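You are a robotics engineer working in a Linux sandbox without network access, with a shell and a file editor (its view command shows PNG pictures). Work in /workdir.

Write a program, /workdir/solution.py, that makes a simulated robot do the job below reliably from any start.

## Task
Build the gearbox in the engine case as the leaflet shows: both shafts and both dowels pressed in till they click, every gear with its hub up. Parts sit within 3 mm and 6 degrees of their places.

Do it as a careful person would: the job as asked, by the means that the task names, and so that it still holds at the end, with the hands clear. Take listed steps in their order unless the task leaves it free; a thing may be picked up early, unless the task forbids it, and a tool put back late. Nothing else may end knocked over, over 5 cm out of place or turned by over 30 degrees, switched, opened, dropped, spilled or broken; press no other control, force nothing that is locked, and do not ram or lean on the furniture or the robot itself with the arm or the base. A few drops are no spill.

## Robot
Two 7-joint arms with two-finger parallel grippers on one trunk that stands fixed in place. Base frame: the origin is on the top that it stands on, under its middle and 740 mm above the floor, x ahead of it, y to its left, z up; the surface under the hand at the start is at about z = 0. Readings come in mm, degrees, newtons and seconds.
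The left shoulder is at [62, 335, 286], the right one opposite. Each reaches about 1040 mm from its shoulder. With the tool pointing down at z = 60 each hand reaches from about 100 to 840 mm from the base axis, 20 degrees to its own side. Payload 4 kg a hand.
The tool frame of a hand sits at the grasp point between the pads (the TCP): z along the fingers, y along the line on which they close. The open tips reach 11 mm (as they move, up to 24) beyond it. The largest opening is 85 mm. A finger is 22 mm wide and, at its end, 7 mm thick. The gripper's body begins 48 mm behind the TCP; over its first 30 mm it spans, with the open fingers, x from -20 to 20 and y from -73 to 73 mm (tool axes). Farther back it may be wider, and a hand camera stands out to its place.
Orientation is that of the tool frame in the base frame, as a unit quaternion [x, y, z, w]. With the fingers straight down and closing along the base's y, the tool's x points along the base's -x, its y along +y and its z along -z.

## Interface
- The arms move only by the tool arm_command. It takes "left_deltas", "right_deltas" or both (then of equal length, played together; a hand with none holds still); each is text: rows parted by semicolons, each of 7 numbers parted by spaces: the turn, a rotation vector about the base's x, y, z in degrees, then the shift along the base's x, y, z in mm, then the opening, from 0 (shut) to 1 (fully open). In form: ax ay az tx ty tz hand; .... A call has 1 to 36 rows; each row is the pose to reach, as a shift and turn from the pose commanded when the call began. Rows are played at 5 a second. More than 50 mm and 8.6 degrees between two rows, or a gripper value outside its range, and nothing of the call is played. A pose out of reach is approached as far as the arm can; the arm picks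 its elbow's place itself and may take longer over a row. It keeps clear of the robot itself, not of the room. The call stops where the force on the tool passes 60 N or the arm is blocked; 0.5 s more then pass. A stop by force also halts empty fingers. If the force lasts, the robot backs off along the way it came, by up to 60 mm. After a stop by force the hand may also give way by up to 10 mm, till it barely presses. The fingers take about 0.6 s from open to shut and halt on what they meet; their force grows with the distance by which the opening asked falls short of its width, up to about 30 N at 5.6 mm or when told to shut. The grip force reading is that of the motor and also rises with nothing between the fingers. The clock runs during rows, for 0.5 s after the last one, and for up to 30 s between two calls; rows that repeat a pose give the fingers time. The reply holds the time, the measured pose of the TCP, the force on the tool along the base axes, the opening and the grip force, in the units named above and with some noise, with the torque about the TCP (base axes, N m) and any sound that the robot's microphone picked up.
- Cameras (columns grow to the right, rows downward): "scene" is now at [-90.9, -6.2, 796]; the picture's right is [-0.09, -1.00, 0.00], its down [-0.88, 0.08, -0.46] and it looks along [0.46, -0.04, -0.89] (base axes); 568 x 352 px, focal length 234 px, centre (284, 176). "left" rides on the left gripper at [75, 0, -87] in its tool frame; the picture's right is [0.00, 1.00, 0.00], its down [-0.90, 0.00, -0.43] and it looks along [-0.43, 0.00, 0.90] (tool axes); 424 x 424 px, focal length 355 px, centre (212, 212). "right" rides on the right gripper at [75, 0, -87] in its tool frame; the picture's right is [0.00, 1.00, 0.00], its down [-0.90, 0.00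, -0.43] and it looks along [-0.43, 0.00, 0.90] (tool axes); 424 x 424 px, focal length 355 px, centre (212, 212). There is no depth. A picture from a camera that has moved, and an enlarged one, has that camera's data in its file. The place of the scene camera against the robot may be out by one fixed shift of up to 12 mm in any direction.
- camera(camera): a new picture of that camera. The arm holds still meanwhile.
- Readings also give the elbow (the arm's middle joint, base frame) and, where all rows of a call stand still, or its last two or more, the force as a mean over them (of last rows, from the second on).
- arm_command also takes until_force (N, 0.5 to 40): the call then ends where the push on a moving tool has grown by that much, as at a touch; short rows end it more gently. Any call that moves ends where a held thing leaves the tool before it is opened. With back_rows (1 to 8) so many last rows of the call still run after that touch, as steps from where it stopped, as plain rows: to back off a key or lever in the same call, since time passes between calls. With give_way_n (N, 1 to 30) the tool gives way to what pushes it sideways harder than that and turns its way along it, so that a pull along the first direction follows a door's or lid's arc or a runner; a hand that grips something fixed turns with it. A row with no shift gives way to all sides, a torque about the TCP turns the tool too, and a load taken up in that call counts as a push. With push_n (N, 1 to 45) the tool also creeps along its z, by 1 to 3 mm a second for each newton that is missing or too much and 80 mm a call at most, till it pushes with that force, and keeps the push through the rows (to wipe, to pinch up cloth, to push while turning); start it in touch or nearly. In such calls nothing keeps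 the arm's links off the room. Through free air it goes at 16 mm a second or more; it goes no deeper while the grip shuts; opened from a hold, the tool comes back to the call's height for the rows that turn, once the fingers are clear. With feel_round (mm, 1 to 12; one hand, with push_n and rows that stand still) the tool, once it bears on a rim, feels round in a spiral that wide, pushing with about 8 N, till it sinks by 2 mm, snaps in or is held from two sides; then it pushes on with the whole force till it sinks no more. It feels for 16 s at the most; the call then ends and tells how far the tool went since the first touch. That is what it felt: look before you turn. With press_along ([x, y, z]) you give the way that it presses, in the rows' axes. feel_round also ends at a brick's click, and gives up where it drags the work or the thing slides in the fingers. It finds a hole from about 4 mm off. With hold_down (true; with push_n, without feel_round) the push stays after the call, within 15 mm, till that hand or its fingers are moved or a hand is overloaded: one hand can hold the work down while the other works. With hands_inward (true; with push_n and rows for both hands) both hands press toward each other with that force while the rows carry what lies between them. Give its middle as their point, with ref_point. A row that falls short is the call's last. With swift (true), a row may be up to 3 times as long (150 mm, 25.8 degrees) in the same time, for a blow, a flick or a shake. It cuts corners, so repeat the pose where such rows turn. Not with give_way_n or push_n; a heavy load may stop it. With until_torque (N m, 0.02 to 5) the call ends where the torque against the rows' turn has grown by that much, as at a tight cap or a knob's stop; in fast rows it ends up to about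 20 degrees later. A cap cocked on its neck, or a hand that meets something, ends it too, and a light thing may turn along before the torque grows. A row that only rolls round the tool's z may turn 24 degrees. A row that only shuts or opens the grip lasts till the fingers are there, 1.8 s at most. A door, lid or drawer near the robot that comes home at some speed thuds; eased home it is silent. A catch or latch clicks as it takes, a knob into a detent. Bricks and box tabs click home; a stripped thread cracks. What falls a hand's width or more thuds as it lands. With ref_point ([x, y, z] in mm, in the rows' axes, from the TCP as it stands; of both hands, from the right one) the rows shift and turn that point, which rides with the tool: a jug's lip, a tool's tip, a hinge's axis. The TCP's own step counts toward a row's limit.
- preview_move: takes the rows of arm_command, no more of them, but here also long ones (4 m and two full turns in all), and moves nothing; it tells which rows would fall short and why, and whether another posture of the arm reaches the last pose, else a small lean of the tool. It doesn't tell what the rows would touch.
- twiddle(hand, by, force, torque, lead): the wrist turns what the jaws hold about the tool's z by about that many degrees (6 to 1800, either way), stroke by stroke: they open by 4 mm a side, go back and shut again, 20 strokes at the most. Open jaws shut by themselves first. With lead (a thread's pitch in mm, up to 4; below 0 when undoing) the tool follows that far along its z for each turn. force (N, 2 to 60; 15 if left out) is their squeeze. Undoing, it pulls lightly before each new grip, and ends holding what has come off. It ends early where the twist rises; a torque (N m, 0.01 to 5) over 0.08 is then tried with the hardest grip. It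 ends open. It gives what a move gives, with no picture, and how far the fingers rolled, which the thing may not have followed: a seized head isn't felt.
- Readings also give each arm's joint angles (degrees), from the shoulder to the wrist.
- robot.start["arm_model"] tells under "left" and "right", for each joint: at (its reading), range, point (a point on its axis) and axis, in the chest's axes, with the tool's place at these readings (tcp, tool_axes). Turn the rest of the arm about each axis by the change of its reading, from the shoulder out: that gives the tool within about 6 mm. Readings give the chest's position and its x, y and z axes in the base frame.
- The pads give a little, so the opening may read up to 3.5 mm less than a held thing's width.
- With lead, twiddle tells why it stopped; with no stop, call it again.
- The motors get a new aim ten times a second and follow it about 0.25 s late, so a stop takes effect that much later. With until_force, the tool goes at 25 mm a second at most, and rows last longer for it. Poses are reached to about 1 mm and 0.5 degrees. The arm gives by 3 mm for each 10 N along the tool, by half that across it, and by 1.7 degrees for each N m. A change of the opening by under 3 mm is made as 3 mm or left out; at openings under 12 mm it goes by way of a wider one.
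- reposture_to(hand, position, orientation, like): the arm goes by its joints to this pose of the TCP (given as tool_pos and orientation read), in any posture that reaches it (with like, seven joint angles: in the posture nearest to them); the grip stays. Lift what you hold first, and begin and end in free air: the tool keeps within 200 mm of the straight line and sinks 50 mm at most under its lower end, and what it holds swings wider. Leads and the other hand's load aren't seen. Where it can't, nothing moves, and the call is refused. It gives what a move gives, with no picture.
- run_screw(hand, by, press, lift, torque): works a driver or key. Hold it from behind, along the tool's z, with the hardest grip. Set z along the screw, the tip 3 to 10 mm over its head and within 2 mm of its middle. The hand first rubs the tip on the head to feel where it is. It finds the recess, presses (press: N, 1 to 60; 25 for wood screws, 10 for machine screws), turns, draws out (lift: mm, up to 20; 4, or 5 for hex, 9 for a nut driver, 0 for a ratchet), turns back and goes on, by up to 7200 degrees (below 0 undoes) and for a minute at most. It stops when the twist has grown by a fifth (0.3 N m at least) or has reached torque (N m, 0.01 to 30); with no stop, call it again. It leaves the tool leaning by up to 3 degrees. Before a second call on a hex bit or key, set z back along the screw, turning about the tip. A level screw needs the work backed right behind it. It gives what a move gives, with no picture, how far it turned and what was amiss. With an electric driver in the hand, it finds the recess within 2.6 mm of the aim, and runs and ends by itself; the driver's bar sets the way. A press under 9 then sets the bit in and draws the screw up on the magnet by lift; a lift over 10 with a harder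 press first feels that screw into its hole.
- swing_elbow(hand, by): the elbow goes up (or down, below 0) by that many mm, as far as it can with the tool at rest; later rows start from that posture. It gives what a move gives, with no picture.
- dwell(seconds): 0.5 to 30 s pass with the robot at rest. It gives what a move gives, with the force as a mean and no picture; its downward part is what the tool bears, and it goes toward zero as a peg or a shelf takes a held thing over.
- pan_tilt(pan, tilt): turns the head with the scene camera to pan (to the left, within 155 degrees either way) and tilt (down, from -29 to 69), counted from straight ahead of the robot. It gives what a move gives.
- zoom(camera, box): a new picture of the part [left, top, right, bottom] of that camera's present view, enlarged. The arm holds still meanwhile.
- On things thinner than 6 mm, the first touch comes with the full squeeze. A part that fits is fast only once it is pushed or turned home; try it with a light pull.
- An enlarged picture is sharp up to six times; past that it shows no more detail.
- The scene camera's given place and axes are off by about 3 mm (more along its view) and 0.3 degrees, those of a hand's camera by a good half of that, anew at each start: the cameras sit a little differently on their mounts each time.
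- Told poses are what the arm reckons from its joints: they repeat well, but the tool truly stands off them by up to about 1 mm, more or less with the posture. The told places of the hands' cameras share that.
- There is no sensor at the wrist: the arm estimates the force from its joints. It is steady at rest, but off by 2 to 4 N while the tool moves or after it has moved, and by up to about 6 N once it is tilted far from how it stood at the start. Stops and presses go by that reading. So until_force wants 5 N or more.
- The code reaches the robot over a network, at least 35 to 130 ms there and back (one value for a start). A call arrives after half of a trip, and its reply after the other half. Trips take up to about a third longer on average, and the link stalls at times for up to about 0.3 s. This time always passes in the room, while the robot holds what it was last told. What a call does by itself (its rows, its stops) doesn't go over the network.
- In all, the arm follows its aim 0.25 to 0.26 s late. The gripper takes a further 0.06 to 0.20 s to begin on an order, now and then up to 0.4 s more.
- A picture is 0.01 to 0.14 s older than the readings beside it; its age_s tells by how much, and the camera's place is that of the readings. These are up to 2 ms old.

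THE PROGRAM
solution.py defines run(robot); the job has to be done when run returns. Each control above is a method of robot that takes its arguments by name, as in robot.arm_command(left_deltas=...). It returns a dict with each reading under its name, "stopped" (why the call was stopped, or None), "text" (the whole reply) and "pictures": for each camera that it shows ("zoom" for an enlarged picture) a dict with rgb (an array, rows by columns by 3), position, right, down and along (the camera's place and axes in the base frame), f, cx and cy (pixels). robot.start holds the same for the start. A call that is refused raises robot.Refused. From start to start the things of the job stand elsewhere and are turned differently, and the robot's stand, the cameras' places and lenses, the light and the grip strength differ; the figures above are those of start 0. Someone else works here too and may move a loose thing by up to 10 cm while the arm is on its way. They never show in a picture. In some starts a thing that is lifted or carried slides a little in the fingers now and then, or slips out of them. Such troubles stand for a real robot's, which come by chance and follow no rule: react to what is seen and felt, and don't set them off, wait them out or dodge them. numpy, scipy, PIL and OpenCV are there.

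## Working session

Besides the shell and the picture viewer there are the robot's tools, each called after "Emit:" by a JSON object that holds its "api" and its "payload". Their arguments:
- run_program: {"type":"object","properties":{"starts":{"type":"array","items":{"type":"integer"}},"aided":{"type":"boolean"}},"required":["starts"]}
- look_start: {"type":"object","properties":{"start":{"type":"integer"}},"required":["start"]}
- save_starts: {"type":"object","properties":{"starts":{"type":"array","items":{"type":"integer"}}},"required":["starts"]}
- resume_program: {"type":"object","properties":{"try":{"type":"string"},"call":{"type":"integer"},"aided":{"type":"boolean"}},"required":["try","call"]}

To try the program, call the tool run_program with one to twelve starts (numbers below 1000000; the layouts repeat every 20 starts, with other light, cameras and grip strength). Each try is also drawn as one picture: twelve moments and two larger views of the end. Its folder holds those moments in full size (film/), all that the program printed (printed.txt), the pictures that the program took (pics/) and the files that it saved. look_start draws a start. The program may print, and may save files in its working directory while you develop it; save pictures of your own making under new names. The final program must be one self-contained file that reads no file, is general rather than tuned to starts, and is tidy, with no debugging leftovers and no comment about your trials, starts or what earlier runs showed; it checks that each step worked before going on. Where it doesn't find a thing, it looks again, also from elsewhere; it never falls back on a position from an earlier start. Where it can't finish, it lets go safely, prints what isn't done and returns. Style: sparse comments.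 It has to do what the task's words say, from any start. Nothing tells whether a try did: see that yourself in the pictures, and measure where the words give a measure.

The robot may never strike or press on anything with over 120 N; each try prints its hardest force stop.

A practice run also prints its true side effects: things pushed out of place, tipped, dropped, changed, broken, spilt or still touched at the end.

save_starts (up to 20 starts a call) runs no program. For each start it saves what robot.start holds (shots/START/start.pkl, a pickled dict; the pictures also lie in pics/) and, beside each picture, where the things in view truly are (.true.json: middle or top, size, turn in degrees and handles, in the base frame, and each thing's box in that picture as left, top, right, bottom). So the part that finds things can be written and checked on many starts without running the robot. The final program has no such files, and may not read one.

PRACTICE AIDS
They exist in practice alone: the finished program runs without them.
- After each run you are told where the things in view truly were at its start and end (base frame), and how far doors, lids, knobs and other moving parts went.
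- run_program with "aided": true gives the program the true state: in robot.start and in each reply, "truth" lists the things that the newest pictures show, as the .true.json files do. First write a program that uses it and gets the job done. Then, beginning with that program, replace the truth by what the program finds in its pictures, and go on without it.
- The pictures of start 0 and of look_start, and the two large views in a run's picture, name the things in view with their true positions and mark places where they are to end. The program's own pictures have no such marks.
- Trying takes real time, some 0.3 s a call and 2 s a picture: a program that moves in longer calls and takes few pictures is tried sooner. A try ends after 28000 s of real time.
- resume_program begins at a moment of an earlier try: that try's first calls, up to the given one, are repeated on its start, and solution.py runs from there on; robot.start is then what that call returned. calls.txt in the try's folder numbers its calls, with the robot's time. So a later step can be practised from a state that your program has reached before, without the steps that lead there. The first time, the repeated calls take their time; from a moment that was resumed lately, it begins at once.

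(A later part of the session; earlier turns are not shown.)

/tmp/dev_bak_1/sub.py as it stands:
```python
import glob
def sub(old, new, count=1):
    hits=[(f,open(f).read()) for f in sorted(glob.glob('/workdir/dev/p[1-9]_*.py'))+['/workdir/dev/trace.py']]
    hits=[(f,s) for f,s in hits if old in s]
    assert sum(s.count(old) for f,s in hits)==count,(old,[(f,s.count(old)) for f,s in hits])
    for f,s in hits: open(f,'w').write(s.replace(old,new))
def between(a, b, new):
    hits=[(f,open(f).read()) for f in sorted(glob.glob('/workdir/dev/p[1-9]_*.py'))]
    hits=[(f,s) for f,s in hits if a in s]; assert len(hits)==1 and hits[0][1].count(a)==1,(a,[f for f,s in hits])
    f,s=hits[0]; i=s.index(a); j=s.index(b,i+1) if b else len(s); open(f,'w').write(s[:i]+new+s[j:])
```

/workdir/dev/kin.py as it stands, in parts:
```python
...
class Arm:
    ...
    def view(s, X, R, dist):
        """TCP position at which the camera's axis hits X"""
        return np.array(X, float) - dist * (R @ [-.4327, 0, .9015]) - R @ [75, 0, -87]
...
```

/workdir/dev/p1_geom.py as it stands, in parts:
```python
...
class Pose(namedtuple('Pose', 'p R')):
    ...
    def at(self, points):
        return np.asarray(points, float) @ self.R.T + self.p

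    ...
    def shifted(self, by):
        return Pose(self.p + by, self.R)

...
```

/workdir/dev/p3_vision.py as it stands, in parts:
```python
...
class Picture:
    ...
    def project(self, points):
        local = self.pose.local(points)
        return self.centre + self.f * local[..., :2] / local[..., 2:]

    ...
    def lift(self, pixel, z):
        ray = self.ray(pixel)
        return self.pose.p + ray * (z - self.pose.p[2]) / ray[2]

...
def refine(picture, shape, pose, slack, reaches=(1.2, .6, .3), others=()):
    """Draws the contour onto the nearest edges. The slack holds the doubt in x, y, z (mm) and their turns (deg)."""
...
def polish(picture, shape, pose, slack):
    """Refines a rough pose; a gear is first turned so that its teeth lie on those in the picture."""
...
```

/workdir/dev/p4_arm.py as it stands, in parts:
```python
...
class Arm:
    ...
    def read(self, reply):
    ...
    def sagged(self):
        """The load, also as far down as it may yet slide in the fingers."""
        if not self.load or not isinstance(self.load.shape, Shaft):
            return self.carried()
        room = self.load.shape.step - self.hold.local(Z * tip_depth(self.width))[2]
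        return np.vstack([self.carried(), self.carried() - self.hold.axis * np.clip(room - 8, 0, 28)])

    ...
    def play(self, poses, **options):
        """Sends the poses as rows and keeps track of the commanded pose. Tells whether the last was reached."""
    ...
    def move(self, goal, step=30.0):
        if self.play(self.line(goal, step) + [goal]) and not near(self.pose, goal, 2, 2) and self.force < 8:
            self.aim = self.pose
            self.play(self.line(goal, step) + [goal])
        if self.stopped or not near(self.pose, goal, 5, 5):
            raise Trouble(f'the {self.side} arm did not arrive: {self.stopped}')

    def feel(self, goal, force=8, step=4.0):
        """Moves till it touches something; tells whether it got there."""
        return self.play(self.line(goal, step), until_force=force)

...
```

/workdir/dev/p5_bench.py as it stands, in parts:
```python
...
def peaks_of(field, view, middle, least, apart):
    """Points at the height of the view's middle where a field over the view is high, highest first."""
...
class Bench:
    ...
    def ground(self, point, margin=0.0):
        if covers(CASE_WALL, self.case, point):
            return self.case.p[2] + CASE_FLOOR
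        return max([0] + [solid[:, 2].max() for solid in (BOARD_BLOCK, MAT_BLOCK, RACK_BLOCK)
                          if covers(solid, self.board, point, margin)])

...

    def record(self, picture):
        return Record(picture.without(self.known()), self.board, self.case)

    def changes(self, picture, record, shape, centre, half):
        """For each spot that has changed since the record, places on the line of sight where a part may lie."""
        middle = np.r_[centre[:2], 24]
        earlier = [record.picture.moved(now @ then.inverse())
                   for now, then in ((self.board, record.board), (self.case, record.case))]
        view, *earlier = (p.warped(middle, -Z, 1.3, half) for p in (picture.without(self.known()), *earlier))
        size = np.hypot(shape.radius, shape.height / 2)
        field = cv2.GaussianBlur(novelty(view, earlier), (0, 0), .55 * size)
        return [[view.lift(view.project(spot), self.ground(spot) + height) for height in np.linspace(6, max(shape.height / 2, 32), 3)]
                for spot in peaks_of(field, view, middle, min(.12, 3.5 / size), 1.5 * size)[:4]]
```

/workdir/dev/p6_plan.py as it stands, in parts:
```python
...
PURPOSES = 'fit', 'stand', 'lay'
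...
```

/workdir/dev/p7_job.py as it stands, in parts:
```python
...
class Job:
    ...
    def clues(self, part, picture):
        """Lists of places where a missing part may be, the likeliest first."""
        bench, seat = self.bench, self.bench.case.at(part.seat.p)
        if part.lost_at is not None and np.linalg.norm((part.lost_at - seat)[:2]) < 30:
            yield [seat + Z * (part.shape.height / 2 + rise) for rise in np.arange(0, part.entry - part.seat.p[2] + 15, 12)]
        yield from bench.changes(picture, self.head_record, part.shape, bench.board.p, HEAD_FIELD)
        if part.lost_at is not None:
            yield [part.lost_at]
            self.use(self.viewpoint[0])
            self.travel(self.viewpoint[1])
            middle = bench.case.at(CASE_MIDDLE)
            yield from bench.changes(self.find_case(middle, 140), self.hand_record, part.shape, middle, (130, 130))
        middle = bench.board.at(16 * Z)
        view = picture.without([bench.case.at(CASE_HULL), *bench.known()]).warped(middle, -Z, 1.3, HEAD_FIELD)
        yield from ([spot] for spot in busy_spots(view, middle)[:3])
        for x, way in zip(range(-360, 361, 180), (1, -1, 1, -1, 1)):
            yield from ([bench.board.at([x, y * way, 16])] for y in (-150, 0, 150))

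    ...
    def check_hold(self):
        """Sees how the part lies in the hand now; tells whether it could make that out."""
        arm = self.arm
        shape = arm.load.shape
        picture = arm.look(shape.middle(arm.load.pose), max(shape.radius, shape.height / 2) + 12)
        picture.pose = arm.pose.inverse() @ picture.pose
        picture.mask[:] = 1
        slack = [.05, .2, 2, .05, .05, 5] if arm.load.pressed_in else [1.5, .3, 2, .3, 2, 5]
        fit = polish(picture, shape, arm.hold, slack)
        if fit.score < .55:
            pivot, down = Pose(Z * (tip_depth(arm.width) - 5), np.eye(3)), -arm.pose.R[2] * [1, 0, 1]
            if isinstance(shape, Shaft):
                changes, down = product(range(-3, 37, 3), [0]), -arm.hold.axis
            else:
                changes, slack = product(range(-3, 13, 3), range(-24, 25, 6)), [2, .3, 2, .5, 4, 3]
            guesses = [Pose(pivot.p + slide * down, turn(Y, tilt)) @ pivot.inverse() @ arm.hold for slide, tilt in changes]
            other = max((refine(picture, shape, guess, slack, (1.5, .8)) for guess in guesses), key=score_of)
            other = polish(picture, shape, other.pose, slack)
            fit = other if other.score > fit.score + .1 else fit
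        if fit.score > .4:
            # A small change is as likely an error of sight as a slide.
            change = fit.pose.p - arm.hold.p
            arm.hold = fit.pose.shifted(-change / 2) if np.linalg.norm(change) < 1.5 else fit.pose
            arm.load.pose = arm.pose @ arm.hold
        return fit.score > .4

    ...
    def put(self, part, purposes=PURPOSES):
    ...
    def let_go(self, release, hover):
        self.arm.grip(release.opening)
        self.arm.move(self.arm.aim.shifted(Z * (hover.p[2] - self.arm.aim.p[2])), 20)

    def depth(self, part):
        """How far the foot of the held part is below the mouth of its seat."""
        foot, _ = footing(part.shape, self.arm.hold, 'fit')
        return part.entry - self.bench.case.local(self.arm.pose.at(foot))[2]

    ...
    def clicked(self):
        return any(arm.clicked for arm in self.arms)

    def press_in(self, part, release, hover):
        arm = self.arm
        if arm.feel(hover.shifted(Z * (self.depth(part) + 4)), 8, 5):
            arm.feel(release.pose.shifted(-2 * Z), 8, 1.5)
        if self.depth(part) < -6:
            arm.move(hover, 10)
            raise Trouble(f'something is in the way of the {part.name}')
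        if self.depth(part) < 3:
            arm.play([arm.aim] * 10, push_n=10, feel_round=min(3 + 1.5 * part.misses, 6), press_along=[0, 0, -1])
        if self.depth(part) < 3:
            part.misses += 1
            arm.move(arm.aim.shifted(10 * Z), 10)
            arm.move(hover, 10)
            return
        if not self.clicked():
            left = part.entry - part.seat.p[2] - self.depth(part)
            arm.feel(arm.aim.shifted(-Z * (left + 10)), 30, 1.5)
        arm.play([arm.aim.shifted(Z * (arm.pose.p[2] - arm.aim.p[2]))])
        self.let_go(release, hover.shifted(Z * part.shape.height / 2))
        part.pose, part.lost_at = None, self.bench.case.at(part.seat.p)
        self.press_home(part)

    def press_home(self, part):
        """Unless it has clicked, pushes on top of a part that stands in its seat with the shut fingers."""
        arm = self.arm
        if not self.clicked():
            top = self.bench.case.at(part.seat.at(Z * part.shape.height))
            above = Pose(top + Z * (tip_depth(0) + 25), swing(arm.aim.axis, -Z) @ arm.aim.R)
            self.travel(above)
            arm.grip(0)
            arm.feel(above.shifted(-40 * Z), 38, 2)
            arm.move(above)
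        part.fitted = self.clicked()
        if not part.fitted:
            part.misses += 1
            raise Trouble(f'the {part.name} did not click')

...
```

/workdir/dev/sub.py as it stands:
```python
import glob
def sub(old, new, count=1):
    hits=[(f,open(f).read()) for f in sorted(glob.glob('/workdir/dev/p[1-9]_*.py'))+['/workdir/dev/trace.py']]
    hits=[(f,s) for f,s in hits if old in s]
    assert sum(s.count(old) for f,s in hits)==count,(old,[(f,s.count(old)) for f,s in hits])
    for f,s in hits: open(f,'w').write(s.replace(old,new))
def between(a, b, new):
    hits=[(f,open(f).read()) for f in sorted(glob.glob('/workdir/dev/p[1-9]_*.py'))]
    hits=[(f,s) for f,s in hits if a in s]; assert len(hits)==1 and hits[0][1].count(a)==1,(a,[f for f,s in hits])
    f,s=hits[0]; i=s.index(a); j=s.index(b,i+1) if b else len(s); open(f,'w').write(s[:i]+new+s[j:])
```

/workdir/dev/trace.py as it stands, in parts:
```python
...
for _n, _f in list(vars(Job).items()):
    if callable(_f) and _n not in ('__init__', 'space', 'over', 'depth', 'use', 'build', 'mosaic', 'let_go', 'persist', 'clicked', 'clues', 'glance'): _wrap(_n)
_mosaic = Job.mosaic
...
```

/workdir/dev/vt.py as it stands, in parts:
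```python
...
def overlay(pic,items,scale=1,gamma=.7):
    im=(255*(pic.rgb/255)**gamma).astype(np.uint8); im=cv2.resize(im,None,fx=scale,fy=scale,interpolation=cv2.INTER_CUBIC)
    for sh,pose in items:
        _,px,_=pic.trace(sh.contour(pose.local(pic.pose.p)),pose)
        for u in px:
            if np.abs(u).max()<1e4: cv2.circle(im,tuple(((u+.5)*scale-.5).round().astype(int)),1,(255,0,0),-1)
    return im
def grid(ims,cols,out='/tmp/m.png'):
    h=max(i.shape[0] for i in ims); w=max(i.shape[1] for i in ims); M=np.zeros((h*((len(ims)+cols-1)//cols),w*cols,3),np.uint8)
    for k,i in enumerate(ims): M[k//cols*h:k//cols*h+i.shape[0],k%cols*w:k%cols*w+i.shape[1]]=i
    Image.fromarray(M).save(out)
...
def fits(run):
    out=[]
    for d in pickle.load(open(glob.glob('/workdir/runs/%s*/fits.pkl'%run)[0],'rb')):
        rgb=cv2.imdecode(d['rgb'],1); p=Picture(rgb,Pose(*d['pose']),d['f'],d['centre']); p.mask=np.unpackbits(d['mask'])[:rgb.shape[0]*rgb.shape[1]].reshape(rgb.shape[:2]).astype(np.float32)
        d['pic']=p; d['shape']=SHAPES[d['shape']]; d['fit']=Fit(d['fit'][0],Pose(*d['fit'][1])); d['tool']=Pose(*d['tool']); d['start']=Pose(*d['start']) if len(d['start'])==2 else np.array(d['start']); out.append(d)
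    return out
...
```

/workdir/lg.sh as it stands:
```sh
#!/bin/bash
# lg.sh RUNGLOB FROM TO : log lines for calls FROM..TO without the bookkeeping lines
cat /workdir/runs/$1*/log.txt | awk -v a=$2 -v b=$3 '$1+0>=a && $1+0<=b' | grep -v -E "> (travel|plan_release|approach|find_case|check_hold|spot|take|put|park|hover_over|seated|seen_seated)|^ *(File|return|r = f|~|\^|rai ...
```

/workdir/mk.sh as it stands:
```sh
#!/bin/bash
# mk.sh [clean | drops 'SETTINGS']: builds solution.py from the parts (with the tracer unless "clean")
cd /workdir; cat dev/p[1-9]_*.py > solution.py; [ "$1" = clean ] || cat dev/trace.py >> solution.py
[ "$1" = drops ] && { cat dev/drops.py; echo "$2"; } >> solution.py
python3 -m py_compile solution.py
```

Emit:
{"api": "run_program", "payload": {"starts": [79,81,82,83,84,85], "aided": true}}

```text
start 79: the program ran to its end; ended at 300 s after 164 calls; force stops 0; side effects: none; picture: runs/031_start79/film.png
truly, at the start (base frame, mm): largest silver gear middle [208.0, 175.0, 20.0], turned -15.0 degrees; small black gear middle [446.0, -137.0, 8.0], turned 51.0 degrees; large silver gear middle [253.0, 274.0, 20.0], turned 116.0 degrees; middle black gear middle [191.0, -313.0, 20.0], turned -18.0 degrees; small silver gear middle [354.0, 164.0, 20.0], turned 73.0 degrees; large black gear middle [134.0, -133.0, 8.0], turned 170.0 degrees; smallest silver gear middle [142.0, 252.0, 8.0], turned 105.0 degrees; bronze bush middle [418.0, -365.0, 18.0], turned 115.0 degrees; black main shaft middle [390.0, -230.0, 71.0], turned -90.0 degrees; silver countershaft middle [390.0, -290.0, 71.0], turned -90.0 degrees; hollow dowel middle [407.0, -164.0, 17.0], turned 49.0 degrees; hollow dowel middle [444.0, 122.0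, 5.0], turned -107.0 degrees; left engine case middle [271.0, -40.0, 27.0], turned -90.0 degrees; gearbox leaflet middle [575.0, -40.0, 133.0], turned -90.0 degrees; gearbox parts board middle [300.0, -40.0, 15.0], turned -90.0 degrees
truly, at the end (base frame, mm): largest silver gear middle [208.0, 175.0, 20.0], turned -15.0 degrees; small black gear middle [446.0, -137.0, 8.0], turned 51.0 degrees; large silver gear middle [253.0, 274.0, 20.0], turned 116.0 degrees; middle black gear middle [191.0, -313.0, 20.0], turned -18.0 degrees; small silver gear middle [354.0, 164.0, 20.0], turned 73.0 degrees; large black gear middle [134.0, -133.0, 8.0], turned 170.0 degrees; smallest silver gear middle [142.0, 252.0, 8.0], turned 105.0 degrees; bronze bush middle [418.0, -365.0, 18.0], turned 115.0 degrees; black main shaft middle [275.0, -62.0, 75.0], turned -88.0 degrees; silver countershaft middle [376.0, -337.0, 67.0], turned -124.0 degrees; hollow dowel middle [444.0, 122.0, 5.0], turned -107.0 degrees; orange shop t-shirt middle [357.0, 533.0, 44.0], its own corners (two of the hem, then the upper outer ends) [[349.0, 627.0, 3.0], [376.0, 523.0, 2.0], [229.0, 614.0, 12.0], [417.0, 602.0, 1.0]], the middle of its top edge [326.0, 423.0, 5.0], 12% lying open; gearbox parts board middle [300.0, -40.0, 15.0], turned -90.0 degrees; left engine case middle [271.0, -40.0, 27.0], turned -90.0 degrees; gearbox leaflet middle [575.0, -40.0, 133.0], turned -90.0 degrees
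SystemError: too many troubles
fitted 1, 164 calls, sim 300 s, real 238 s ['36:drop black main sha', '36:dropped', '90:drop silver counter', '90:dropped', '164:silver countershaft cannot be found']

start 81: the program ran to its end; ended at 784 s after 351 calls; force stops 0; side effects: none; picture: runs/031_start81/film.png
truly, at the start (base frame, mm): largest silver gear middle [223.0, 175.0, 20.0], turned -74.0 degrees; small black gear middle [384.0, -223.0, 20.0], turned -66.0 degrees; large silver gear middle [427.0, 305.0, 20.0], turned 36.0 degrees; middle black gear middle [185.0, -326.0, 8.0], turned -21.0 degrees; small silver gear middle [475.0, 84.0, 20.0], turned -78.0 degrees; large black gear middle [180.0, -84.0, 8.0], turned 13.0 degrees; smallest silver gear middle [269.0, 288.0, 20.0], turned -101.0 degrees; black main shaft middle [440.0, -230.0, 71.0], turned -90.0 degrees; silver countershaft middle [440.0, -290.0, 71.0], turned -90.0 degrees; hollow dowel middle [461.0, -137.0, 17.0], turned 101.0 degrees; hollow dowel middle [424.0, -31.0, 18.0], turned -73.0 degrees; left engine case middle [321.0, -40.0, 27.0], turned -90.0 degrees; gearbox parts board middle [350.0, -40.0, 15.0], turned -90.0 degrees; gearbox leaflet middle [618.0, -31.0, 133.0], turned -90.0 degrees
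truly, at the end (base frame, mm): largest silver gear middle [223.0, 175.0, 20.0], turned -74.0 degrees; small black gear middle [384.0, -223.0, 20.0], turned -66.0 degrees; large silver gear middle [427.0, 305.0, 20.0], turned 36.0 degrees; middle black gear middle [185.0, -326.0, 8.0], turned -21.0 degrees; small silver gear middle [475.0, 84.0, 20.0], turned -78.0 degrees; large black gear middle [180.0, -84.0, 8.0], turned 13.0 degrees; smallest silver gear middle [269.0, 288.0, 20.0], turned -101.0 degrees; black main shaft middle [332.0, -446.0, 69.0], turned 13.0 degrees; silver countershaft middle [362.0, -475.0, 66.0], turned 70.0 degrees; hollow dowel middle [461.0, -137.0, 17.0], turned 101.0 degrees; hollow dowel middle [424.0, -31.0, 18.0], turned -73.0 degrees; gearbox parts board middle [350.0, -40.0, 15.0], turned -90.0 degrees; gearbox leaflet middle [618.0, -31.0, 133.0], turned -90.0 degrees; orange shop t-shirt middle [408.0, 533.0, 44.0], its own corners (two of the hem, then the upper outer ends) [[400.0, 627.0, 3.0], [426.0, 523.0, 2.0], [279.0, 614.0, 12.0], [467.0, 602.0, 1.0]], the middle of its top edge [376.0, 423.0, 5.0], 12% lying open; left engine case middle [312.0, -430.0, 23.0], turned -43.0 degrees
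SystemError: too many troubles
fitted 1, 351 calls, sim 784 s, real 724 s ['37:drop black main sha', '37:dropped', '91:drop silver counter', '91:dropped', '126:something is in way of silver countershaft', '143:something is in way of silver countershaft', '154:silver countershaft slipped out', '184:silver countershaft is not where it was', '209:silver countershaft is not where it was', '244:silver countershaft slipped out', '277:case is not where it was', '315:case is not where it was', '351:case is not where it was']

start 82: the program ran to its end; ended at 334 s after 154 calls; force stops 0; side effects: none; picture: runs/031_start82/film.png
truly, at the start (base frame, mm): largest silver gear middle [237.0, 308.0, 20.0], turned 127.0 degrees; small black gear middle [475.0, 150.0, 20.0], turned 147.0 degrees; large silver gear middle [296.0, 426.0, 15.0], turned -55.0 degrees; middle black gear middle [196.0, -278.0, 8.0], turned -45.0 degrees; small silver gear middle [457.0, 35.0, 20.0], turned 3.0 degrees; large black gear middle [180.0, -62.0, 8.0], turned -147.0 degrees; smallest silver gear middle [197.0, 181.0, 8.0], turned 133.0 degrees; bronze bush middle [476.0, -248.0, 18.0], turned -88.0 degrees; black main shaft middle [440.0, -130.0, 71.0], turned -90.0 degrees; silver countershaft middle [440.0, -190.0, 71.0], turned -90.0 degrees; gearbox leaflet middle [616.0, 7.0, 133.0], turned -91.0 degrees; gearbox parts board middle [350.0, 60.0, 15.0], turned -90.0 degrees; orange shop t-shirt middle [407.0, 633.0, 44.0], its own corners (two of the hem, then the upper outer ends) [[399.0, 727.0, 3.0], [426.0, 623.0, 2.0], [279.0, 714.0, 12.0], [467.0, 702.0, 1.0]], the middle of its top edge [375.0, 523.0, 5.0], 12% lying open; left engine case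 middle [321.0, 60.0, 27.0], turned -90.0 degrees
truly, at the end (base frame, mm): largest silver gear middle [237.0, 308.0, 20.0], turned 127.0 degrees; small black gear middle [475.0, 150.0, 20.0], turned 147.0 degrees; large silver gear middle [296.0, 426.0, 15.0], turned -55.0 degrees; middle black gear middle [196.0, -278.0, 8.0], turned -45.0 degrees; small silver gear middle [457.0, 35.0, 20.0], turned 3.0 degrees; large black gear middle [180.0, -62.0, 8.0], turned -147.0 degrees; smallest silver gear middle [197.0, 181.0, 8.0], turned 133.0 degrees; bronze bush middle [476.0, -248.0, 18.0], turned -88.0 degrees; black main shaft middle [325.0, 38.0, 75.0], turned 154.0 degrees; silver countershaft middle [325.0, -3.0, 75.0], turned 104.0 degrees; orange shop t-shirt middle [407.0, 633.0, 44.0], its own corners (two of the hem, then the upper outer ends) [[399.0, 727.0, 3.0], [426.0, 623.0, 2.0], [279.0, 714.0, 12.0], [467.0, 702.0, 1.0]], the middle of its top edge [375.0, 523.0, 5.0], 12% lying open
Not fitted: largest silver gear, large silver gear, small black gear, small silver gear, middle black gear, smallest silver gear, large black gear, bronze bush, first dowel, second dowel
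fitted 2, 154 calls, sim 334 s, real 307 s ['39:drop black main sha', '39:dropped', '93:drop silver counter', '93:dropped']

start 83: the program ran to its end; ended at 314 s after 139 calls; force stops 0; side effects: none; picture: runs/031_start83/film.png
truly, at the start (base frame, mm): largest silver gear middle [127.0, 121.0, 8.0], turned 13.0 degrees; small black gear middle [248.0, -228.0, 20.0], turned -175.0 degrees; large silver gear middle [405.0, 318.0, 17.0], turned 160.0 degrees; middle black gear middle [205.0, -357.0, 20.0], turned -38.0 degrees; small silver gear middle [313.0, 138.0, 20.0], turned -112.0 degrees; large black gear middle [150.0, -121.0, 14.0], turned -84.0 degrees; smallest silver gear middle [149.0, 266.0, 8.0], turned 57.0 degrees; bronze bush middle [271.0, -373.0, 18.0], turned 36.0 degrees; black main shaft middle [390.0, -230.0, 71.0], turned -90.0 degrees; silver countershaft middle [390.0, -290.0, 71.0], turned -90.0 degrees; hollow dowel middle [364.0, 109.0, 17.0], turned -90.0 degrees; hollow dowel middle [429.0, -157.0, 17.0], turned -159.0 degrees; left engine case middle [271.0, -40.0, 27.0], turned -90.0 degrees; gearbox parts board middle [300.0, -40.0, 15.0], turned -90.0 degrees; gearbox leaflet middle [565.0, -91.0, 133.0], turned -90.0 degrees
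truly, at the end (base frame, mm): largest silver gear middle [127.0, 121.0, 8.0], turned 13.0 degrees; small black gear middle [236.0, -228.0, 20.0], turned -173.0 degrees; large silver gear middle [405.0, 318.0, 17.0], turned 160.0 degrees; middle black gear middle [205.0, -357.0, 20.0], turned -38.0 degrees; small silver gear middle [313.0, 138.0, 20.0], turned -112.0 degrees; large black gear middle [150.0, -121.0, 14.0], turned -84.0 degrees; smallest silver gear middle [149.0, 266.0, 8.0], turned 57.0 degrees; bronze bush middle [271.0, -373.0, 18.0], turned 36.0 degrees; black main shaft middle [275.0, -62.0, 75.0], turned 160.0 degrees; silver countershaft middle [275.0, -103.0, 75.0], turned -63.0 degrees; hollow dowel middle [364.0, 109.0, 17.0], turned -90.0 degrees; hollow dowel middle [429.0, -157.0, 17.0], turned -159.0 degrees; orange shop t-shirt middle [357.0, 533.0, 44.0], its own corners (two of the hem, then the upper outer ends) [[349.0, 627.0, 3.0], [376.0, 523.0, 2.0], [229.0, 614.0, 12.0], [417.0, 602.0, 1.0]], the middle of its top edge [326.0, 423.0, 5.0], 12% lying open
Not fitted: largest silver gear, large silver gear, small black gear, small silver gear, middle black gear, smallest silver gear, large black gear, bronze bush, first dowel, second dowel
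fitted 2, 139 calls, sim 314 s, real 268 s ['37:drop black main sha', '37:dropped', '89:drop silver counter', '89:dropped']

start 84: the program ran to its end; ended at 298 s after 143 calls; force stops 0; side effects: none; picture: runs/031_start84/film.png
truly, at the start (base frame, mm): largest silver gear middle [235.0, 286.0, 20.0], turned -122.0 degrees; small black gear middle [449.0, 34.0, 20.0], turned 32.0 degrees; large silver gear middle [430.0, 296.0, 20.0], turned -16.0 degrees; middle black gear middle [183.0, -326.0, 8.0], turned 73.0 degrees; small silver gear middle [469.0, 101.0, 20.0], turned 113.0 degrees; large black gear middle [199.0, -107.0, 14.0], turned -139.0 degrees; smallest silver gear middle [191.0, 185.0, 8.0], turned -30.0 degrees; bronze bush middle [204.0, -418.0, 6.0], turned 160.0 degrees; black main shaft middle [440.0, -230.0, 71.0], turned -90.0 degrees; silver countershaft middle [440.0, -290.0, 71.0], turned -90.0 degrees; hollow dowel middle [310.0, 118.0, 17.0], turned 146.0 degrees; hollow dowel middle [501.0, 177.0, 5.0], turned 177.0 degrees; left engine case middle [321.0, -40.0, 27.0], turned -90.0 degrees; gearbox parts board middle [350.0, -40.0, 15.0], turned -90.0 degrees; gearbox leaflet middle [621.0, 4.0, 133.0], turned -87.0 degrees
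truly, at the end (base frame, mm): largest silver gear middle [235.0, 286.0, 20.0], turned -122.0 degrees; small black gear middle [449.0, 34.0, 20.0], turned 32.0 degrees; large silver gear middle [430.0, 296.0, 20.0], turned -16.0 degrees; middle black gear middle [183.0, -326.0, 8.0], turned 73.0 degrees; small silver gear middle [469.0, 101.0, 20.0], turned 113.0 degrees; large black gear middle [199.0, -107.0, 14.0], turned -139.0 degrees; smallest silver gear middle [191.0, 185.0, 8.0], turned -30.0 degrees; bronze bush middle [204.0, -418.0, 6.0], turned 160.0 degrees; black main shaft middle [325.0, -62.0, 75.0], turned 137.0 degrees; silver countershaft middle [325.0, -103.0, 75.0], turned -147.0 degrees; hollow dowel middle [310.0, 118.0, 17.0], turned 146.0 degrees; hollow dowel middle [501.0, 177.0, 5.0], turned 177.0 degrees; orange shop t-shirt middle [407.0, 533.0, 44.0], its own corners (two of the hem, then the upper outer ends) [[399.0, 627.0, 3.0], [426.0, 523.0, 2.0], [279.0, 614.0, 12.0], [467.0, 602.0, 1.0]], the middle of its top edge [376.0, 423.0, 5.0], 12% lying open
Not fitted: largest silver gear, large silver gear, small black gear, small silver gear, middle black gear, smallest silver gear, large black gear, bronze bush, first dowel, second dowel
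fitted 2, 143 calls, sim 298 s, real 261 s ['39:drop black main sha', '39:dropped', '100:drop silver counter', '100:dropped']

start 85: the program ran to its end; ended at 338 s after 147 calls; force stops 0; side effects: none; picture: runs/031_start85/film.png
truly, at the start (base frame, mm): largest silver gear middle [144.0, 133.0, 14.0], turned -160.0 degrees; small black gear middle [306.0, -141.0, 20.0], turned -180.0 degrees; large silver gear middle [394.0, 325.0, 20.0], turned 13.0 degrees; middle black gear middle [162.0, -321.0, 16.0], turned 68.0 degrees; small silver gear middle [390.0, -100.0, 20.0], turned -51.0 degrees; large black gear middle [150.0, -91.0, 14.0], turned 67.0 degrees; smallest silver gear middle [159.0, 214.0, 15.0], turned 48.0 degrees; bronze bush middle [243.0, -380.0, 6.0], turned -27.0 degrees; black main shaft middle [390.0, -180.0, 71.0], turned -90.0 degrees; silver countershaft middle [390.0, -240.0, 71.0], turned -90.0 degrees; gearbox leaflet middle [558.0, 21.0, 133.0], turned -94.0 degrees; gearbox parts board middle [300.0, 10.0, 15.0], turned -90.0 degrees; left engine case middle [271.0, 10.0, 27.0], turned -90.0 degrees
truly, at the end (base frame, mm): largest silver gear middle [144.0, 133.0, 14.0], turned -160.0 degrees; small black gear middle [306.0, -141.0, 20.0], turned -180.0 degrees; large silver gear middle [394.0, 325.0, 20.0], turned 13.0 degrees; middle black gear middle [162.0, -321.0, 16.0], turned 68.0 degrees; small silver gear middle [390.0, -100.0, 20.0], turned -51.0 degrees; large black gear middle [150.0, -91.0, 14.0], turned 67.0 degrees; smallest silver gear middle [158.0, 214.0, 15.0], turned 48.0 degrees; bronze bush middle [243.0, -380.0, 6.0], turned -27.0 degrees; black main shaft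 middle [275.0, -12.0, 75.0], turned 172.0 degrees; silver countershaft middle [275.0, -53.0, 75.0], turned 110.0 degrees; orange shop t-shirt middle [357.0, 583.0, 44.0], its own corners (two of the hem, then the upper outer ends) [[349.0, 677.0, 3.0], [376.0, 573.0, 2.0], [229.0, 664.0, 12.0], [417.0, 652.0, 1.0]], the middle of its top edge [326.0, 473.0, 5.0], 12% lying open
Not fitted: largest silver gear, large silver gear, small black gear, small silver gear, middle black gear, smallest silver gear, large black gear, bronze bush, first dowel, second dowel
fitted 2, 147 calls, sim 338 s, real 293 s ['37:drop black main sha', '37:dropped', '96:drop silver counter', '96:dropped']
```

```bash
cd /workdir; ./lg.sh 031_start81 91 156 170 | grep -v -E "gear \(|bush \(|dowel \(| \. rep |~ (find|refine)" | head -70; ./lg.sh 031_start81 225 246 170 | grep -v -E "gear \(|bush \(|dowel \(| \. rep |~ (find|refine)" ; echo; ./lg.sh 031_start79 90 125 150 | grep -v -E "gear \(|bush \(|dowel \(| \. rep "
```

```text
 91 183.1 . arm r [ 297.4 -268.5 178.7] az160 t0.2 F [-0.8 -0.5 -1.5] w 32.1 
 91 183.1 DROPPED silver countershaft [207. -27.7 164.6] TROUBLE the silver countershaft slipped out
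 91 183.1 TROUBLE dropped
 91 183.1 > recover silver countershaft
 92 184.3 . arm r [ 297.4 -268.5 178.6] az160 t0.2 F [-0.8 -0.5 -1.4] w 42.0 
 92 184.3 > survey 
 95 192.2 . arm r [ 149.8 -474.8 279.6] az-20 t0.2 F [-0.1 0.5 1. ] w 42.0 
102 193.2 > search silver countershaft
104 200.7 . arm r [ 372.6 -301.1 245.2] az-15 t20.1 F [ 0.2 -1.1 -1.1] w 85.3 
104 200.7 > examine silver countershaft
105 200.7 ~ polish 0.61 [ 297.7 -268.4 61.9] moved [-4. 1.3 -5.4] tilt 3.9
105 200.7 ~ polish 0.88 [ 298.5 -268.7 68.5] moved [ 1. -0.3 1.4] tilt 0.4
105 200.7 > cross_check silver countershaft
106 214.8 . arm r [ 386.6 -243.5 239.6] az-4 t26.3 F [ 0.2 -1.1 -0.1] w 85.3 
107 214.8 ~ polish 0.81 [ 299.2 -267.8 68.5] moved [1.3 0.2 1.5] tilt 0.3
107 214.8 = True TRUE [298.0, -269.0, 67.0] t0 err [-0.6 0.8 -0.4] t0
107 214.8 silver countershaft (array([ 297.4, -268.2, 66.6]), 0)
107 214.8 case [325.8 -61.7 14. ] scene [ -2.2 3.2 -11. ] lens [array([ 74.5, -0.3, -85. ]), array([ 75.8, -1.9, -85.9])]
107 214.8 > advance silver countershaft
109 224.9 . arm r [ 301.8 -270.9 182. ] az-30 t10.1 F [-1.2 0.1 -0.9] w 50.4 
109 224.9 > examine silver countershaft
110 224.9 ~ polish 0.88 [ 297.7 -268.7 67.2] moved [ 0.1 -0. 0.2] tilt 0.1
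110 224.9 > cross_check silver countershaft
111 231.2 . arm r [ 315.2 -241.4 176.8] az-22 t19.1 F [-0.6 -1.5 -0.6] w 50.4 
112 231.2 ~ polish 0.81 [ 298.4 -268.3 67.1] moved [0.1 0. 0.1] tilt 0.7
112 231.2 = True TRUE [298.0, -269.0, 67.0] t0 err [-0.5 0.5 -0.4] t0
113 238.3 . arm r [ 301.9 -271.1 181.7] az-30 t9.9 F [0.3 0.5 0. ] w 30.4 
113 238.3 = grasp 5.3 right [ 298.8 -269.1 81.6] w 16 open 30
114 240.2 . arm r [ 301.4 -271. 101.5] az-30 t9.9 F [-0.5 -0.1 0. ] w 30.4 
115 240.2 ~ polish 0.89 [ 297.7 -268.3 66.6] moved [ 0.1 0.2 -0. ] tilt 0.1
116 242.1 . arm r {'uf': 8} [ 298.4 -269.7 81.8] az-30 t9.9 F [-1.5 0.4 -0.1] w 30.4 
117 243.4 . arm r [ 299.5 -269.6 81.9] az-30 t9.7 F [-1.2 0.5 0. ] w 16.8 
118 245.2 . arm r [ 298.6 -269.4 121.7] az-30 t9.9 F [-1.8 0.2 -3.1] w 16.8 
118 245.2 = fit 0.0 [ 326.2 -105.5 90.3] open 29
119 246.4 . arm r [ 298.7 -269.7 159.9] az-30 t9.9 F [-1.5 0.1 -2.9] w 16.8 
121 251.4 . arm r [ 326. -105.5 148.1] az-75 t10.0 F [-1.7 0.1 -1.3] w 16.8 
124 251.4 ~ polish 0.41 [ 0.4 0.6 15.4] moved [ 0. 0.6 -0.1] tilt 170.2
124 251.4 ~ polish 0.45 [ 4.5 0.6 38.3] moved [0. 0.1 0.2] tilt 170.2
124 251.4 = True TRUE [325.0, -105.0, 94.0] t1 err [-0.1 1.5 38.8] t1
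124 251.4 = fit 0.0 [ 326.6 -104.5 89.9] open 29
124 251.4 > press_in silver countershaft
125 254.1 . arm r {'uf': 8} [ 327.2 -104.5 130.7] az-75 t9.8 F [-1.3 0.3 1. ] w 16.8 ['row 6 : FORCE']
126 255.2 . arm r [ 326. -104.7 147. ] az-75 t9.9 F [-1.8 -0.2 -3.9] w 16.8 
126 255.2 TROUBLE something is in the way of the silver countershaft
126 255.2 > recover silver countershaft
126 255.2 > survey 
129 264.4 . arm r [ 150.1 -474.8 279.7] az-20 t0.2 F [-0.9 -0.2 -0.3] w 16.8 
136 265.4 silver countershaft (array([ 150.3, -475.5, 264.2]), 10)
136 265.4 case [325.7 -61.7 14. ] scene [ -2.2 3.2 -11. ] lens [array([ 74.5, -0.3, -85. ]), array([ 75.8, -1.9, -85.9])]
136 265.4 > advance silver countershaft
136 265.4 = fit 0.0 [ 326.9 -105.3 90.3] open 29
139 276.5 . arm r [ 326.6 -105. 147.5] az-75 t9.7 F [ 0. -0.2 -3.4] w 16.8 
141 276.5 ~ polish 0.41 [ 0.5 0.6 14.6] moved [ 0. 0.1 -0.8] tilt 170.2
141 276.5 ~ polish 0.43 [ 4.6 0.4 37.9] moved [ 0. -0.1 -0.2] tilt 170.2
141 276.5 = True TRUE [326.0, -104.0, 93.0] t1 err [-0.8 0.8 39.6] t1
141 276.5 = fit 0.0 [ 326.5 -104.2 89.6] open 29
141 276.5 > press_in silver countershaft
142 278.6 . arm r {'uf': 8} [ 325. -105.2 128.9] az-75 t9.9 F [-4.1 -1.1 -2.8] w 16.8 ['heard: snap', 'row 6 : FORCE']
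143 279.8 . arm r [ 325.5 -104.2 145.8] az-75 t9.7 F [-1.3 0.3 -9.9] w 16.8 
143 279.8 TROUBLE something is in the way of the silver countershaft
143 279.8 > recover silver countershaft
143 279.8 > survey 
146 288.9 . arm r [ 149.7 -475.3 280. ] az-20 t0.3 F [ 0.2 0.3 -13.4] w 16.8 
153 290.0 silver countershaft (array([ 149.8, -476.1, 265. ]), 10)
153 290.0 case [ 383.7 -219.8 14. ] scene [ -2.2 3.2 -11. ] lens [array([ 74.5, -0.3, -85. ]), array([ 75.8, -1.9, -85.9])]
153 290.0 > advance silver countershaft
153 290.0 = fit 0.0 [ 389.4 -263.1 89.9] open 29
154 295.2 TROUBLE the silver countershaft slipped out
154 295.2 > recover silver countershaft
155 296.4 . arm r [ 302.8 -423.7 228.5] az-47 t5.6 F [-1.2 0.7 0. ] w 22.4 ['heard: thud']
227 478.6 . arm r [ 418.9 -481. 233. ] az15 t20.0 F [-1.1 0. -1. ] w 84.8 
227 478.6 > examine silver countershaft
228 478.6 ~ polish 0.71 [ 344.2 -465.7 65. ] moved [7.4 0.8 9.7] tilt 5.9
228 478.6 > cross_check silver countershaft
229 490.5 . arm r [ 405.2 -426.7 235.1] az26 t25.4 F [-1.2 -1. -0.5] w 84.8 
230 490.5 ~ polish 0.71 [ 346. -464.8 67.1] moved [ 7.7 5.2 11.8] tilt 6.3
230 490.5 = True TRUE [345.0, -466.0, 67.0] t6 err [ 0.1 0.5 -0.9] t6
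230 490.5 silver countershaft (array([ 345.1, -465.5, 66.1]), 6)
230 490.5 case [ 383.5 -219.9 14. ] scene [ -2.2 3.2 -11. ] lens [array([ 74.5, -0.3, -85. ]), array([ 75.8, -1.9, -85.9])]
230 490.5 > advance silver countershaft
232 500.5 . arm r [ 345.8 -468.8 181.6] az-86 t6.2 F [-0.8 -0.4 -1.3] w 50.8 
232 500.5 > examine silver countershaft
233 500.5 ~ polish 0.71 [ 345.4 -465.3 66.3] moved [ 0.5 -5. 11. ] tilt 5.6
233 500.5 > cross_check silver countershaft
234 506.1 . arm r [ 377.6 -465.3 176.1] az-78 t18.0 F [-1.2 -0.8 0.6] w 50.8 
235 506.1 ~ polish 0.78 [ 347. -466.5 68.6] moved [ 3.8 -3.7 13.4] tilt 5.2
235 506.1 = True TRUE [345.0, -466.0, 67.0] t6 err [ 0.5 0.8 -0.5] t6
236 512.2 . arm r [ 346. -468.7 182.3] az268 t5.5 F [-1.4 1.6 -0.9] w 30.8 
236 512.2 = grasp 4.0 right [ 345.8 -466.5 79.9] w 16 open 30
237 514.1 . arm r [ 346.6 -468.1 99.4] az268 t5.5 F [-1.2 -1.4 -0.7] w 30.8 
238 514.1 ~ polish 0.84 [ 345.9 -465.6 66.5] moved [ 0.4 -0.4 0. ] tilt 5.6
239 515.8 . arm r {'uf': 8} [ 346.4 -467. 79.7] az268 t5.5 F [-0.9 0.5 -0.4] w 30.8 
240 517.1 . arm r [ 346.2 -466.9 79.6] az268 t5.6 F [-1.5 0.4 0. ] w 16.8 
241 518.9 . arm r [ 348.3 -467.8 122. ] az269 t5.2 F [1.8 0.1 2.1] w 16.4 
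242 519.8 . arm r [ 348.1 -467.8 122.1] az269 t5.3 F [ 4.2 -0.6 5.6] w 16.4 
242 519.8 = fit 0.0 [ 387.7 -261.5 88.1] open 28
243 521.1 . arm r [ 344.2 -465.8 148. ] az268 t5.9 F [ -0.8 -1.1 -11.3] w 16.0 
244 522.5 TROUBLE the silver countershaft slipped out
244 522.5 > recover silver countershaft
245 523.7 . arm r [ 357.2 -443.5 150.3] az269 t5.1 F [-1.8 -0.6 0.1] w 9.9 
245 523.7 > survey 

 90 177.6 . arm r [ 375.8 -336.3 149.5] az-31 t0.2 F [ 0.6 -0.3 -0.4] w 31.9 
 90 177.6 DROPPED silver countershaft [274.5 102.3 135.5] TROUBLE the silver countershaft slipped out
 90 177.6 TROUBLE dropped
 90 177.6 > recover silver countershaft
 91 178.9 . arm r [ 375.8 -336.3 149.5] az-31 t0.2 F [ 0.7 -0.2 -0.4] w 42.0 
 91 178.9 > survey 
 93 184.1 . arm r [ 150.1 -474.9 279.4] az-20 t0.2 F [ 1.7 -0.7 -1.3] w 42.0 
100 185.2 > search silver countershaft
102 193.8 . arm r [ 418.2 -348. 180.4] az-15 t20.0 F [ 1.8 -1.9 -0.1] w 85.1 
106 201.4 . arm r [288.5 -55.8 242.7] az135 t0.2 F [ 1.4 -1.8 -0.9] w 85.1 
107 201.4 ~ refine 0.87 [275.2 -62.2 26.5] moved [ 0.6 -0.5 -0.5] tilt 0.0
108 203.8 . arm r [ 323.8 -196. 218.7] az165 t20.1 F [ 1.1 -0.2 0.6] w 85.1 
112 211.6 . arm r [ 419.3 -323.3 181. ] az15 t20.0 F [ 1.3 -0.4 0.2] w 85.1 
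114 213.2 . arm r [ 435.2 -273.1 180.5] az30 t20.0 F [ 0.8 -1.1 0.5] w 85.1 
118 220.8 . arm r [ 150.1 -475.2 279.9] az-20 t0.1 F [2.5 0.9 0.1] w 85.1 
120 224.9 . arm l [206. 335.2 218.9] az15 t20.0 F [ 1.7 -1. -1. ] w 85.1 
122 227.2 . arm l [356.7 335.3 218.1] az15 t20.1 F [ 0.1 -0.4 -0.1] w 85.1 
```

```bash
cd /workdir; python3 - <<'E'
exec(open('dev/sub.py').read())
between("    def press_in(self, part, release, hover):", "    def press_home(self, part):", '''    def entered(self, part):
        return self.clicked() or self.depth(part) > 3

    def press_in(self, part, release, hover):
        arm = self.arm
        if arm.feel(hover.shifted(Z * (self.depth(part) + 4)), 8, 5):
            arm.feel(release.pose.shifted(-2 * Z), 8, 1.5)
        early = self.depth(part) < -6
        if not early and not self.entered(part):
            arm.play([arm.aim] * 10, push_n=10, feel_round=min(3 + 1.5 * part.misses, 6), press_along=[0, 0, -1])
        if not self.entered(part):
            part.misses += 1
            arm.move(arm.aim.shifted(15 * Z), 10)
            if early or part.misses % 3 == 0:
                self.put(part, PURPOSES[1:])
            return
        if not self.clicked():
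            left = part.entry - part.seat.p[2] - self.depth(part)
            arm.feel(arm.aim.shifted(-Z * (left + 10)), 30, 1.5)
        arm.play([arm.aim.shifted(Z * (arm.pose.p[2] - arm.aim.p[2]))])
        self.let_go(release, hover.shifted(Z * part.shape.height / 2))
        part.pose, part.lost_at = None, self.bench.case.at(part.seat.p)
        self.press_home(part)

''')
sub("changes, down = product(range(-3, 37, 3), [0]), -arm.hold.axis","changes, down = product(range(-3, 55, 3), [0]), -arm.hold.axis")
sub("np.clip(room - 8, 0, 28)","np.clip(room - 8, 0, 36)")
sub('''        return [[view.lift(view.project(spot), self.ground(spot) + height) for height in np.linspace(6, max(shape.height / 2, 32), 3)]
                for spot in peaks_of(field, view, middle, min(.12, 3.5 / size), 1.5 * size)[:4]]''',
'''        return [[view.lift(view.project(spot), level) for level in self.levels(shape, spot)]
                for spot in peaks_of(field, view, middle, min(.12, 2.2 / size), 1.5 * size)[:4]]''')
sub('''    def record(self, picture):''','''    def levels(self, shape, point):
        """Heights at which the middle of a fallen part may be."""
        return self.ground(point) + np.linspace(6, max(shape.height / 2, 32), 3)

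    def record(self, picture):''')
sub("            yield [part.lost_at]\n","            yield [np.r_[part.lost_at[:2], level] for level in bench.levels(part.shape, part.lost_at)]\n")
E
cat > /tmp/f7.py <<'E'
exec(open('/workdir/dev/vt.py').read())
F=[d for d in fits('031_start81') if d['n']==124]; d=F[0]; p=d['pic']; S=d['shape']; hold=d['start']; ims=[]
for sl in range(-3,55,3):
    f=refine(p,S,hold.shifted(-sl*hold.axis),[.05,.2,2,.05,.05,5],(1.5,.8)); print(sl,'%.2f'%f.score,end='; ')
for sl in (0,39): 
    f=polish(p,S,hold.shifted(-sl*hold.axis),[.05,.2,2,.05,.05,5]); ims.append(overlay(p,[(S,f.pose)],1.5)); print(f.score)
grid(ims,2)
E
python3 /tmp/f7.py
```

```text
-3 0.36; 0 0.35; 3 0.41; 6 0.35; 9 0.33; 12 0.31; 15 0.36; 18 0.36; 21 0.30; 24 0.41; 27 0.29; 30 0.34; 33 0.37; 36 0.38; 39 0.67; 42 0.68; 45 0.44; 48 0.49; 51 0.49; 54 0.51; 0.4070712995349687
0.6878118443446339
```

View /tmp/m.png

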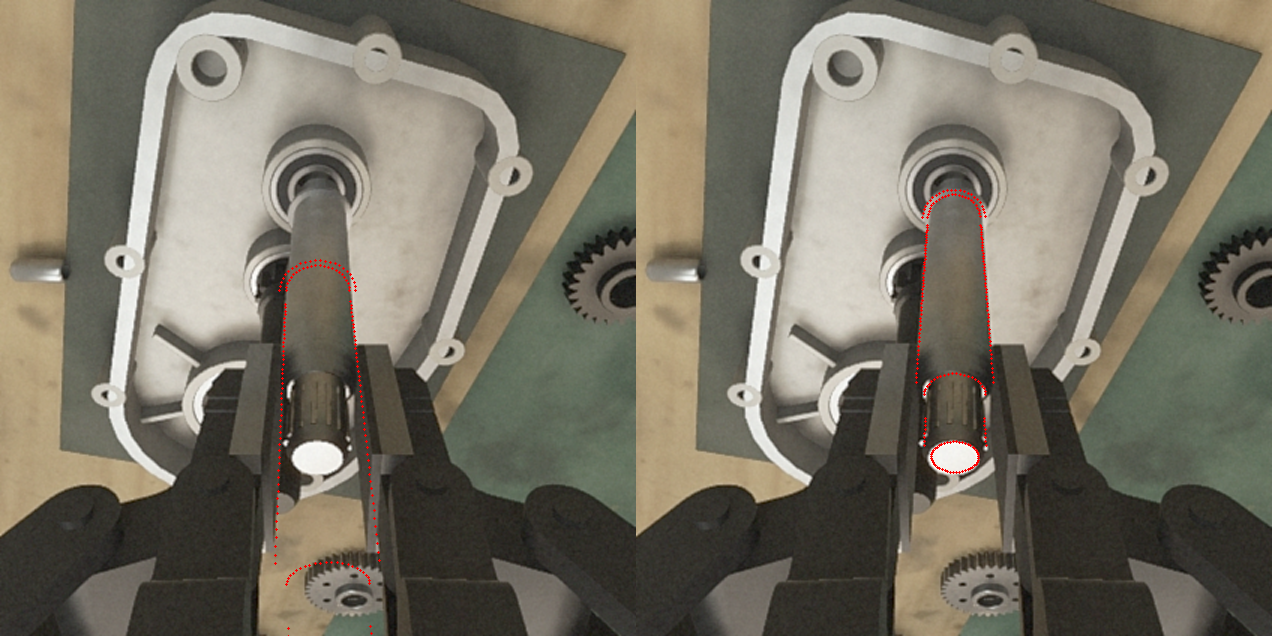

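```bash
cd /workdir; python3 - <<'E'
exec(open('dev/sub.py').read())
sub('''            arm.move(arm.aim.shifted(15 * Z), 10)
''','''            arm.move(arm.aim.shifted(10 * Z), 10)
            arm.move(hover, 10)
''')
sub("        if fit.score < .55:\n            pivot","        if fit.score < .55 or isinstance(shape, Shaft):\n            pivot")
sub("'persist', 'clicked', 'clues', 'glance')","'persist', 'clicked', 'clues', 'glance', 'entered')")
E
./mk.sh; ls runs/031_start82 | grep -v -E "^o[0-9]"
```

```text
calls.txt
film
film.png
fits.pkl
log.txt
mosaic019.pkl
mosaic050.pkl
mosaic108.pkl
pics
printed.txt
solution.py
state039.pkl
state093.pkl
```

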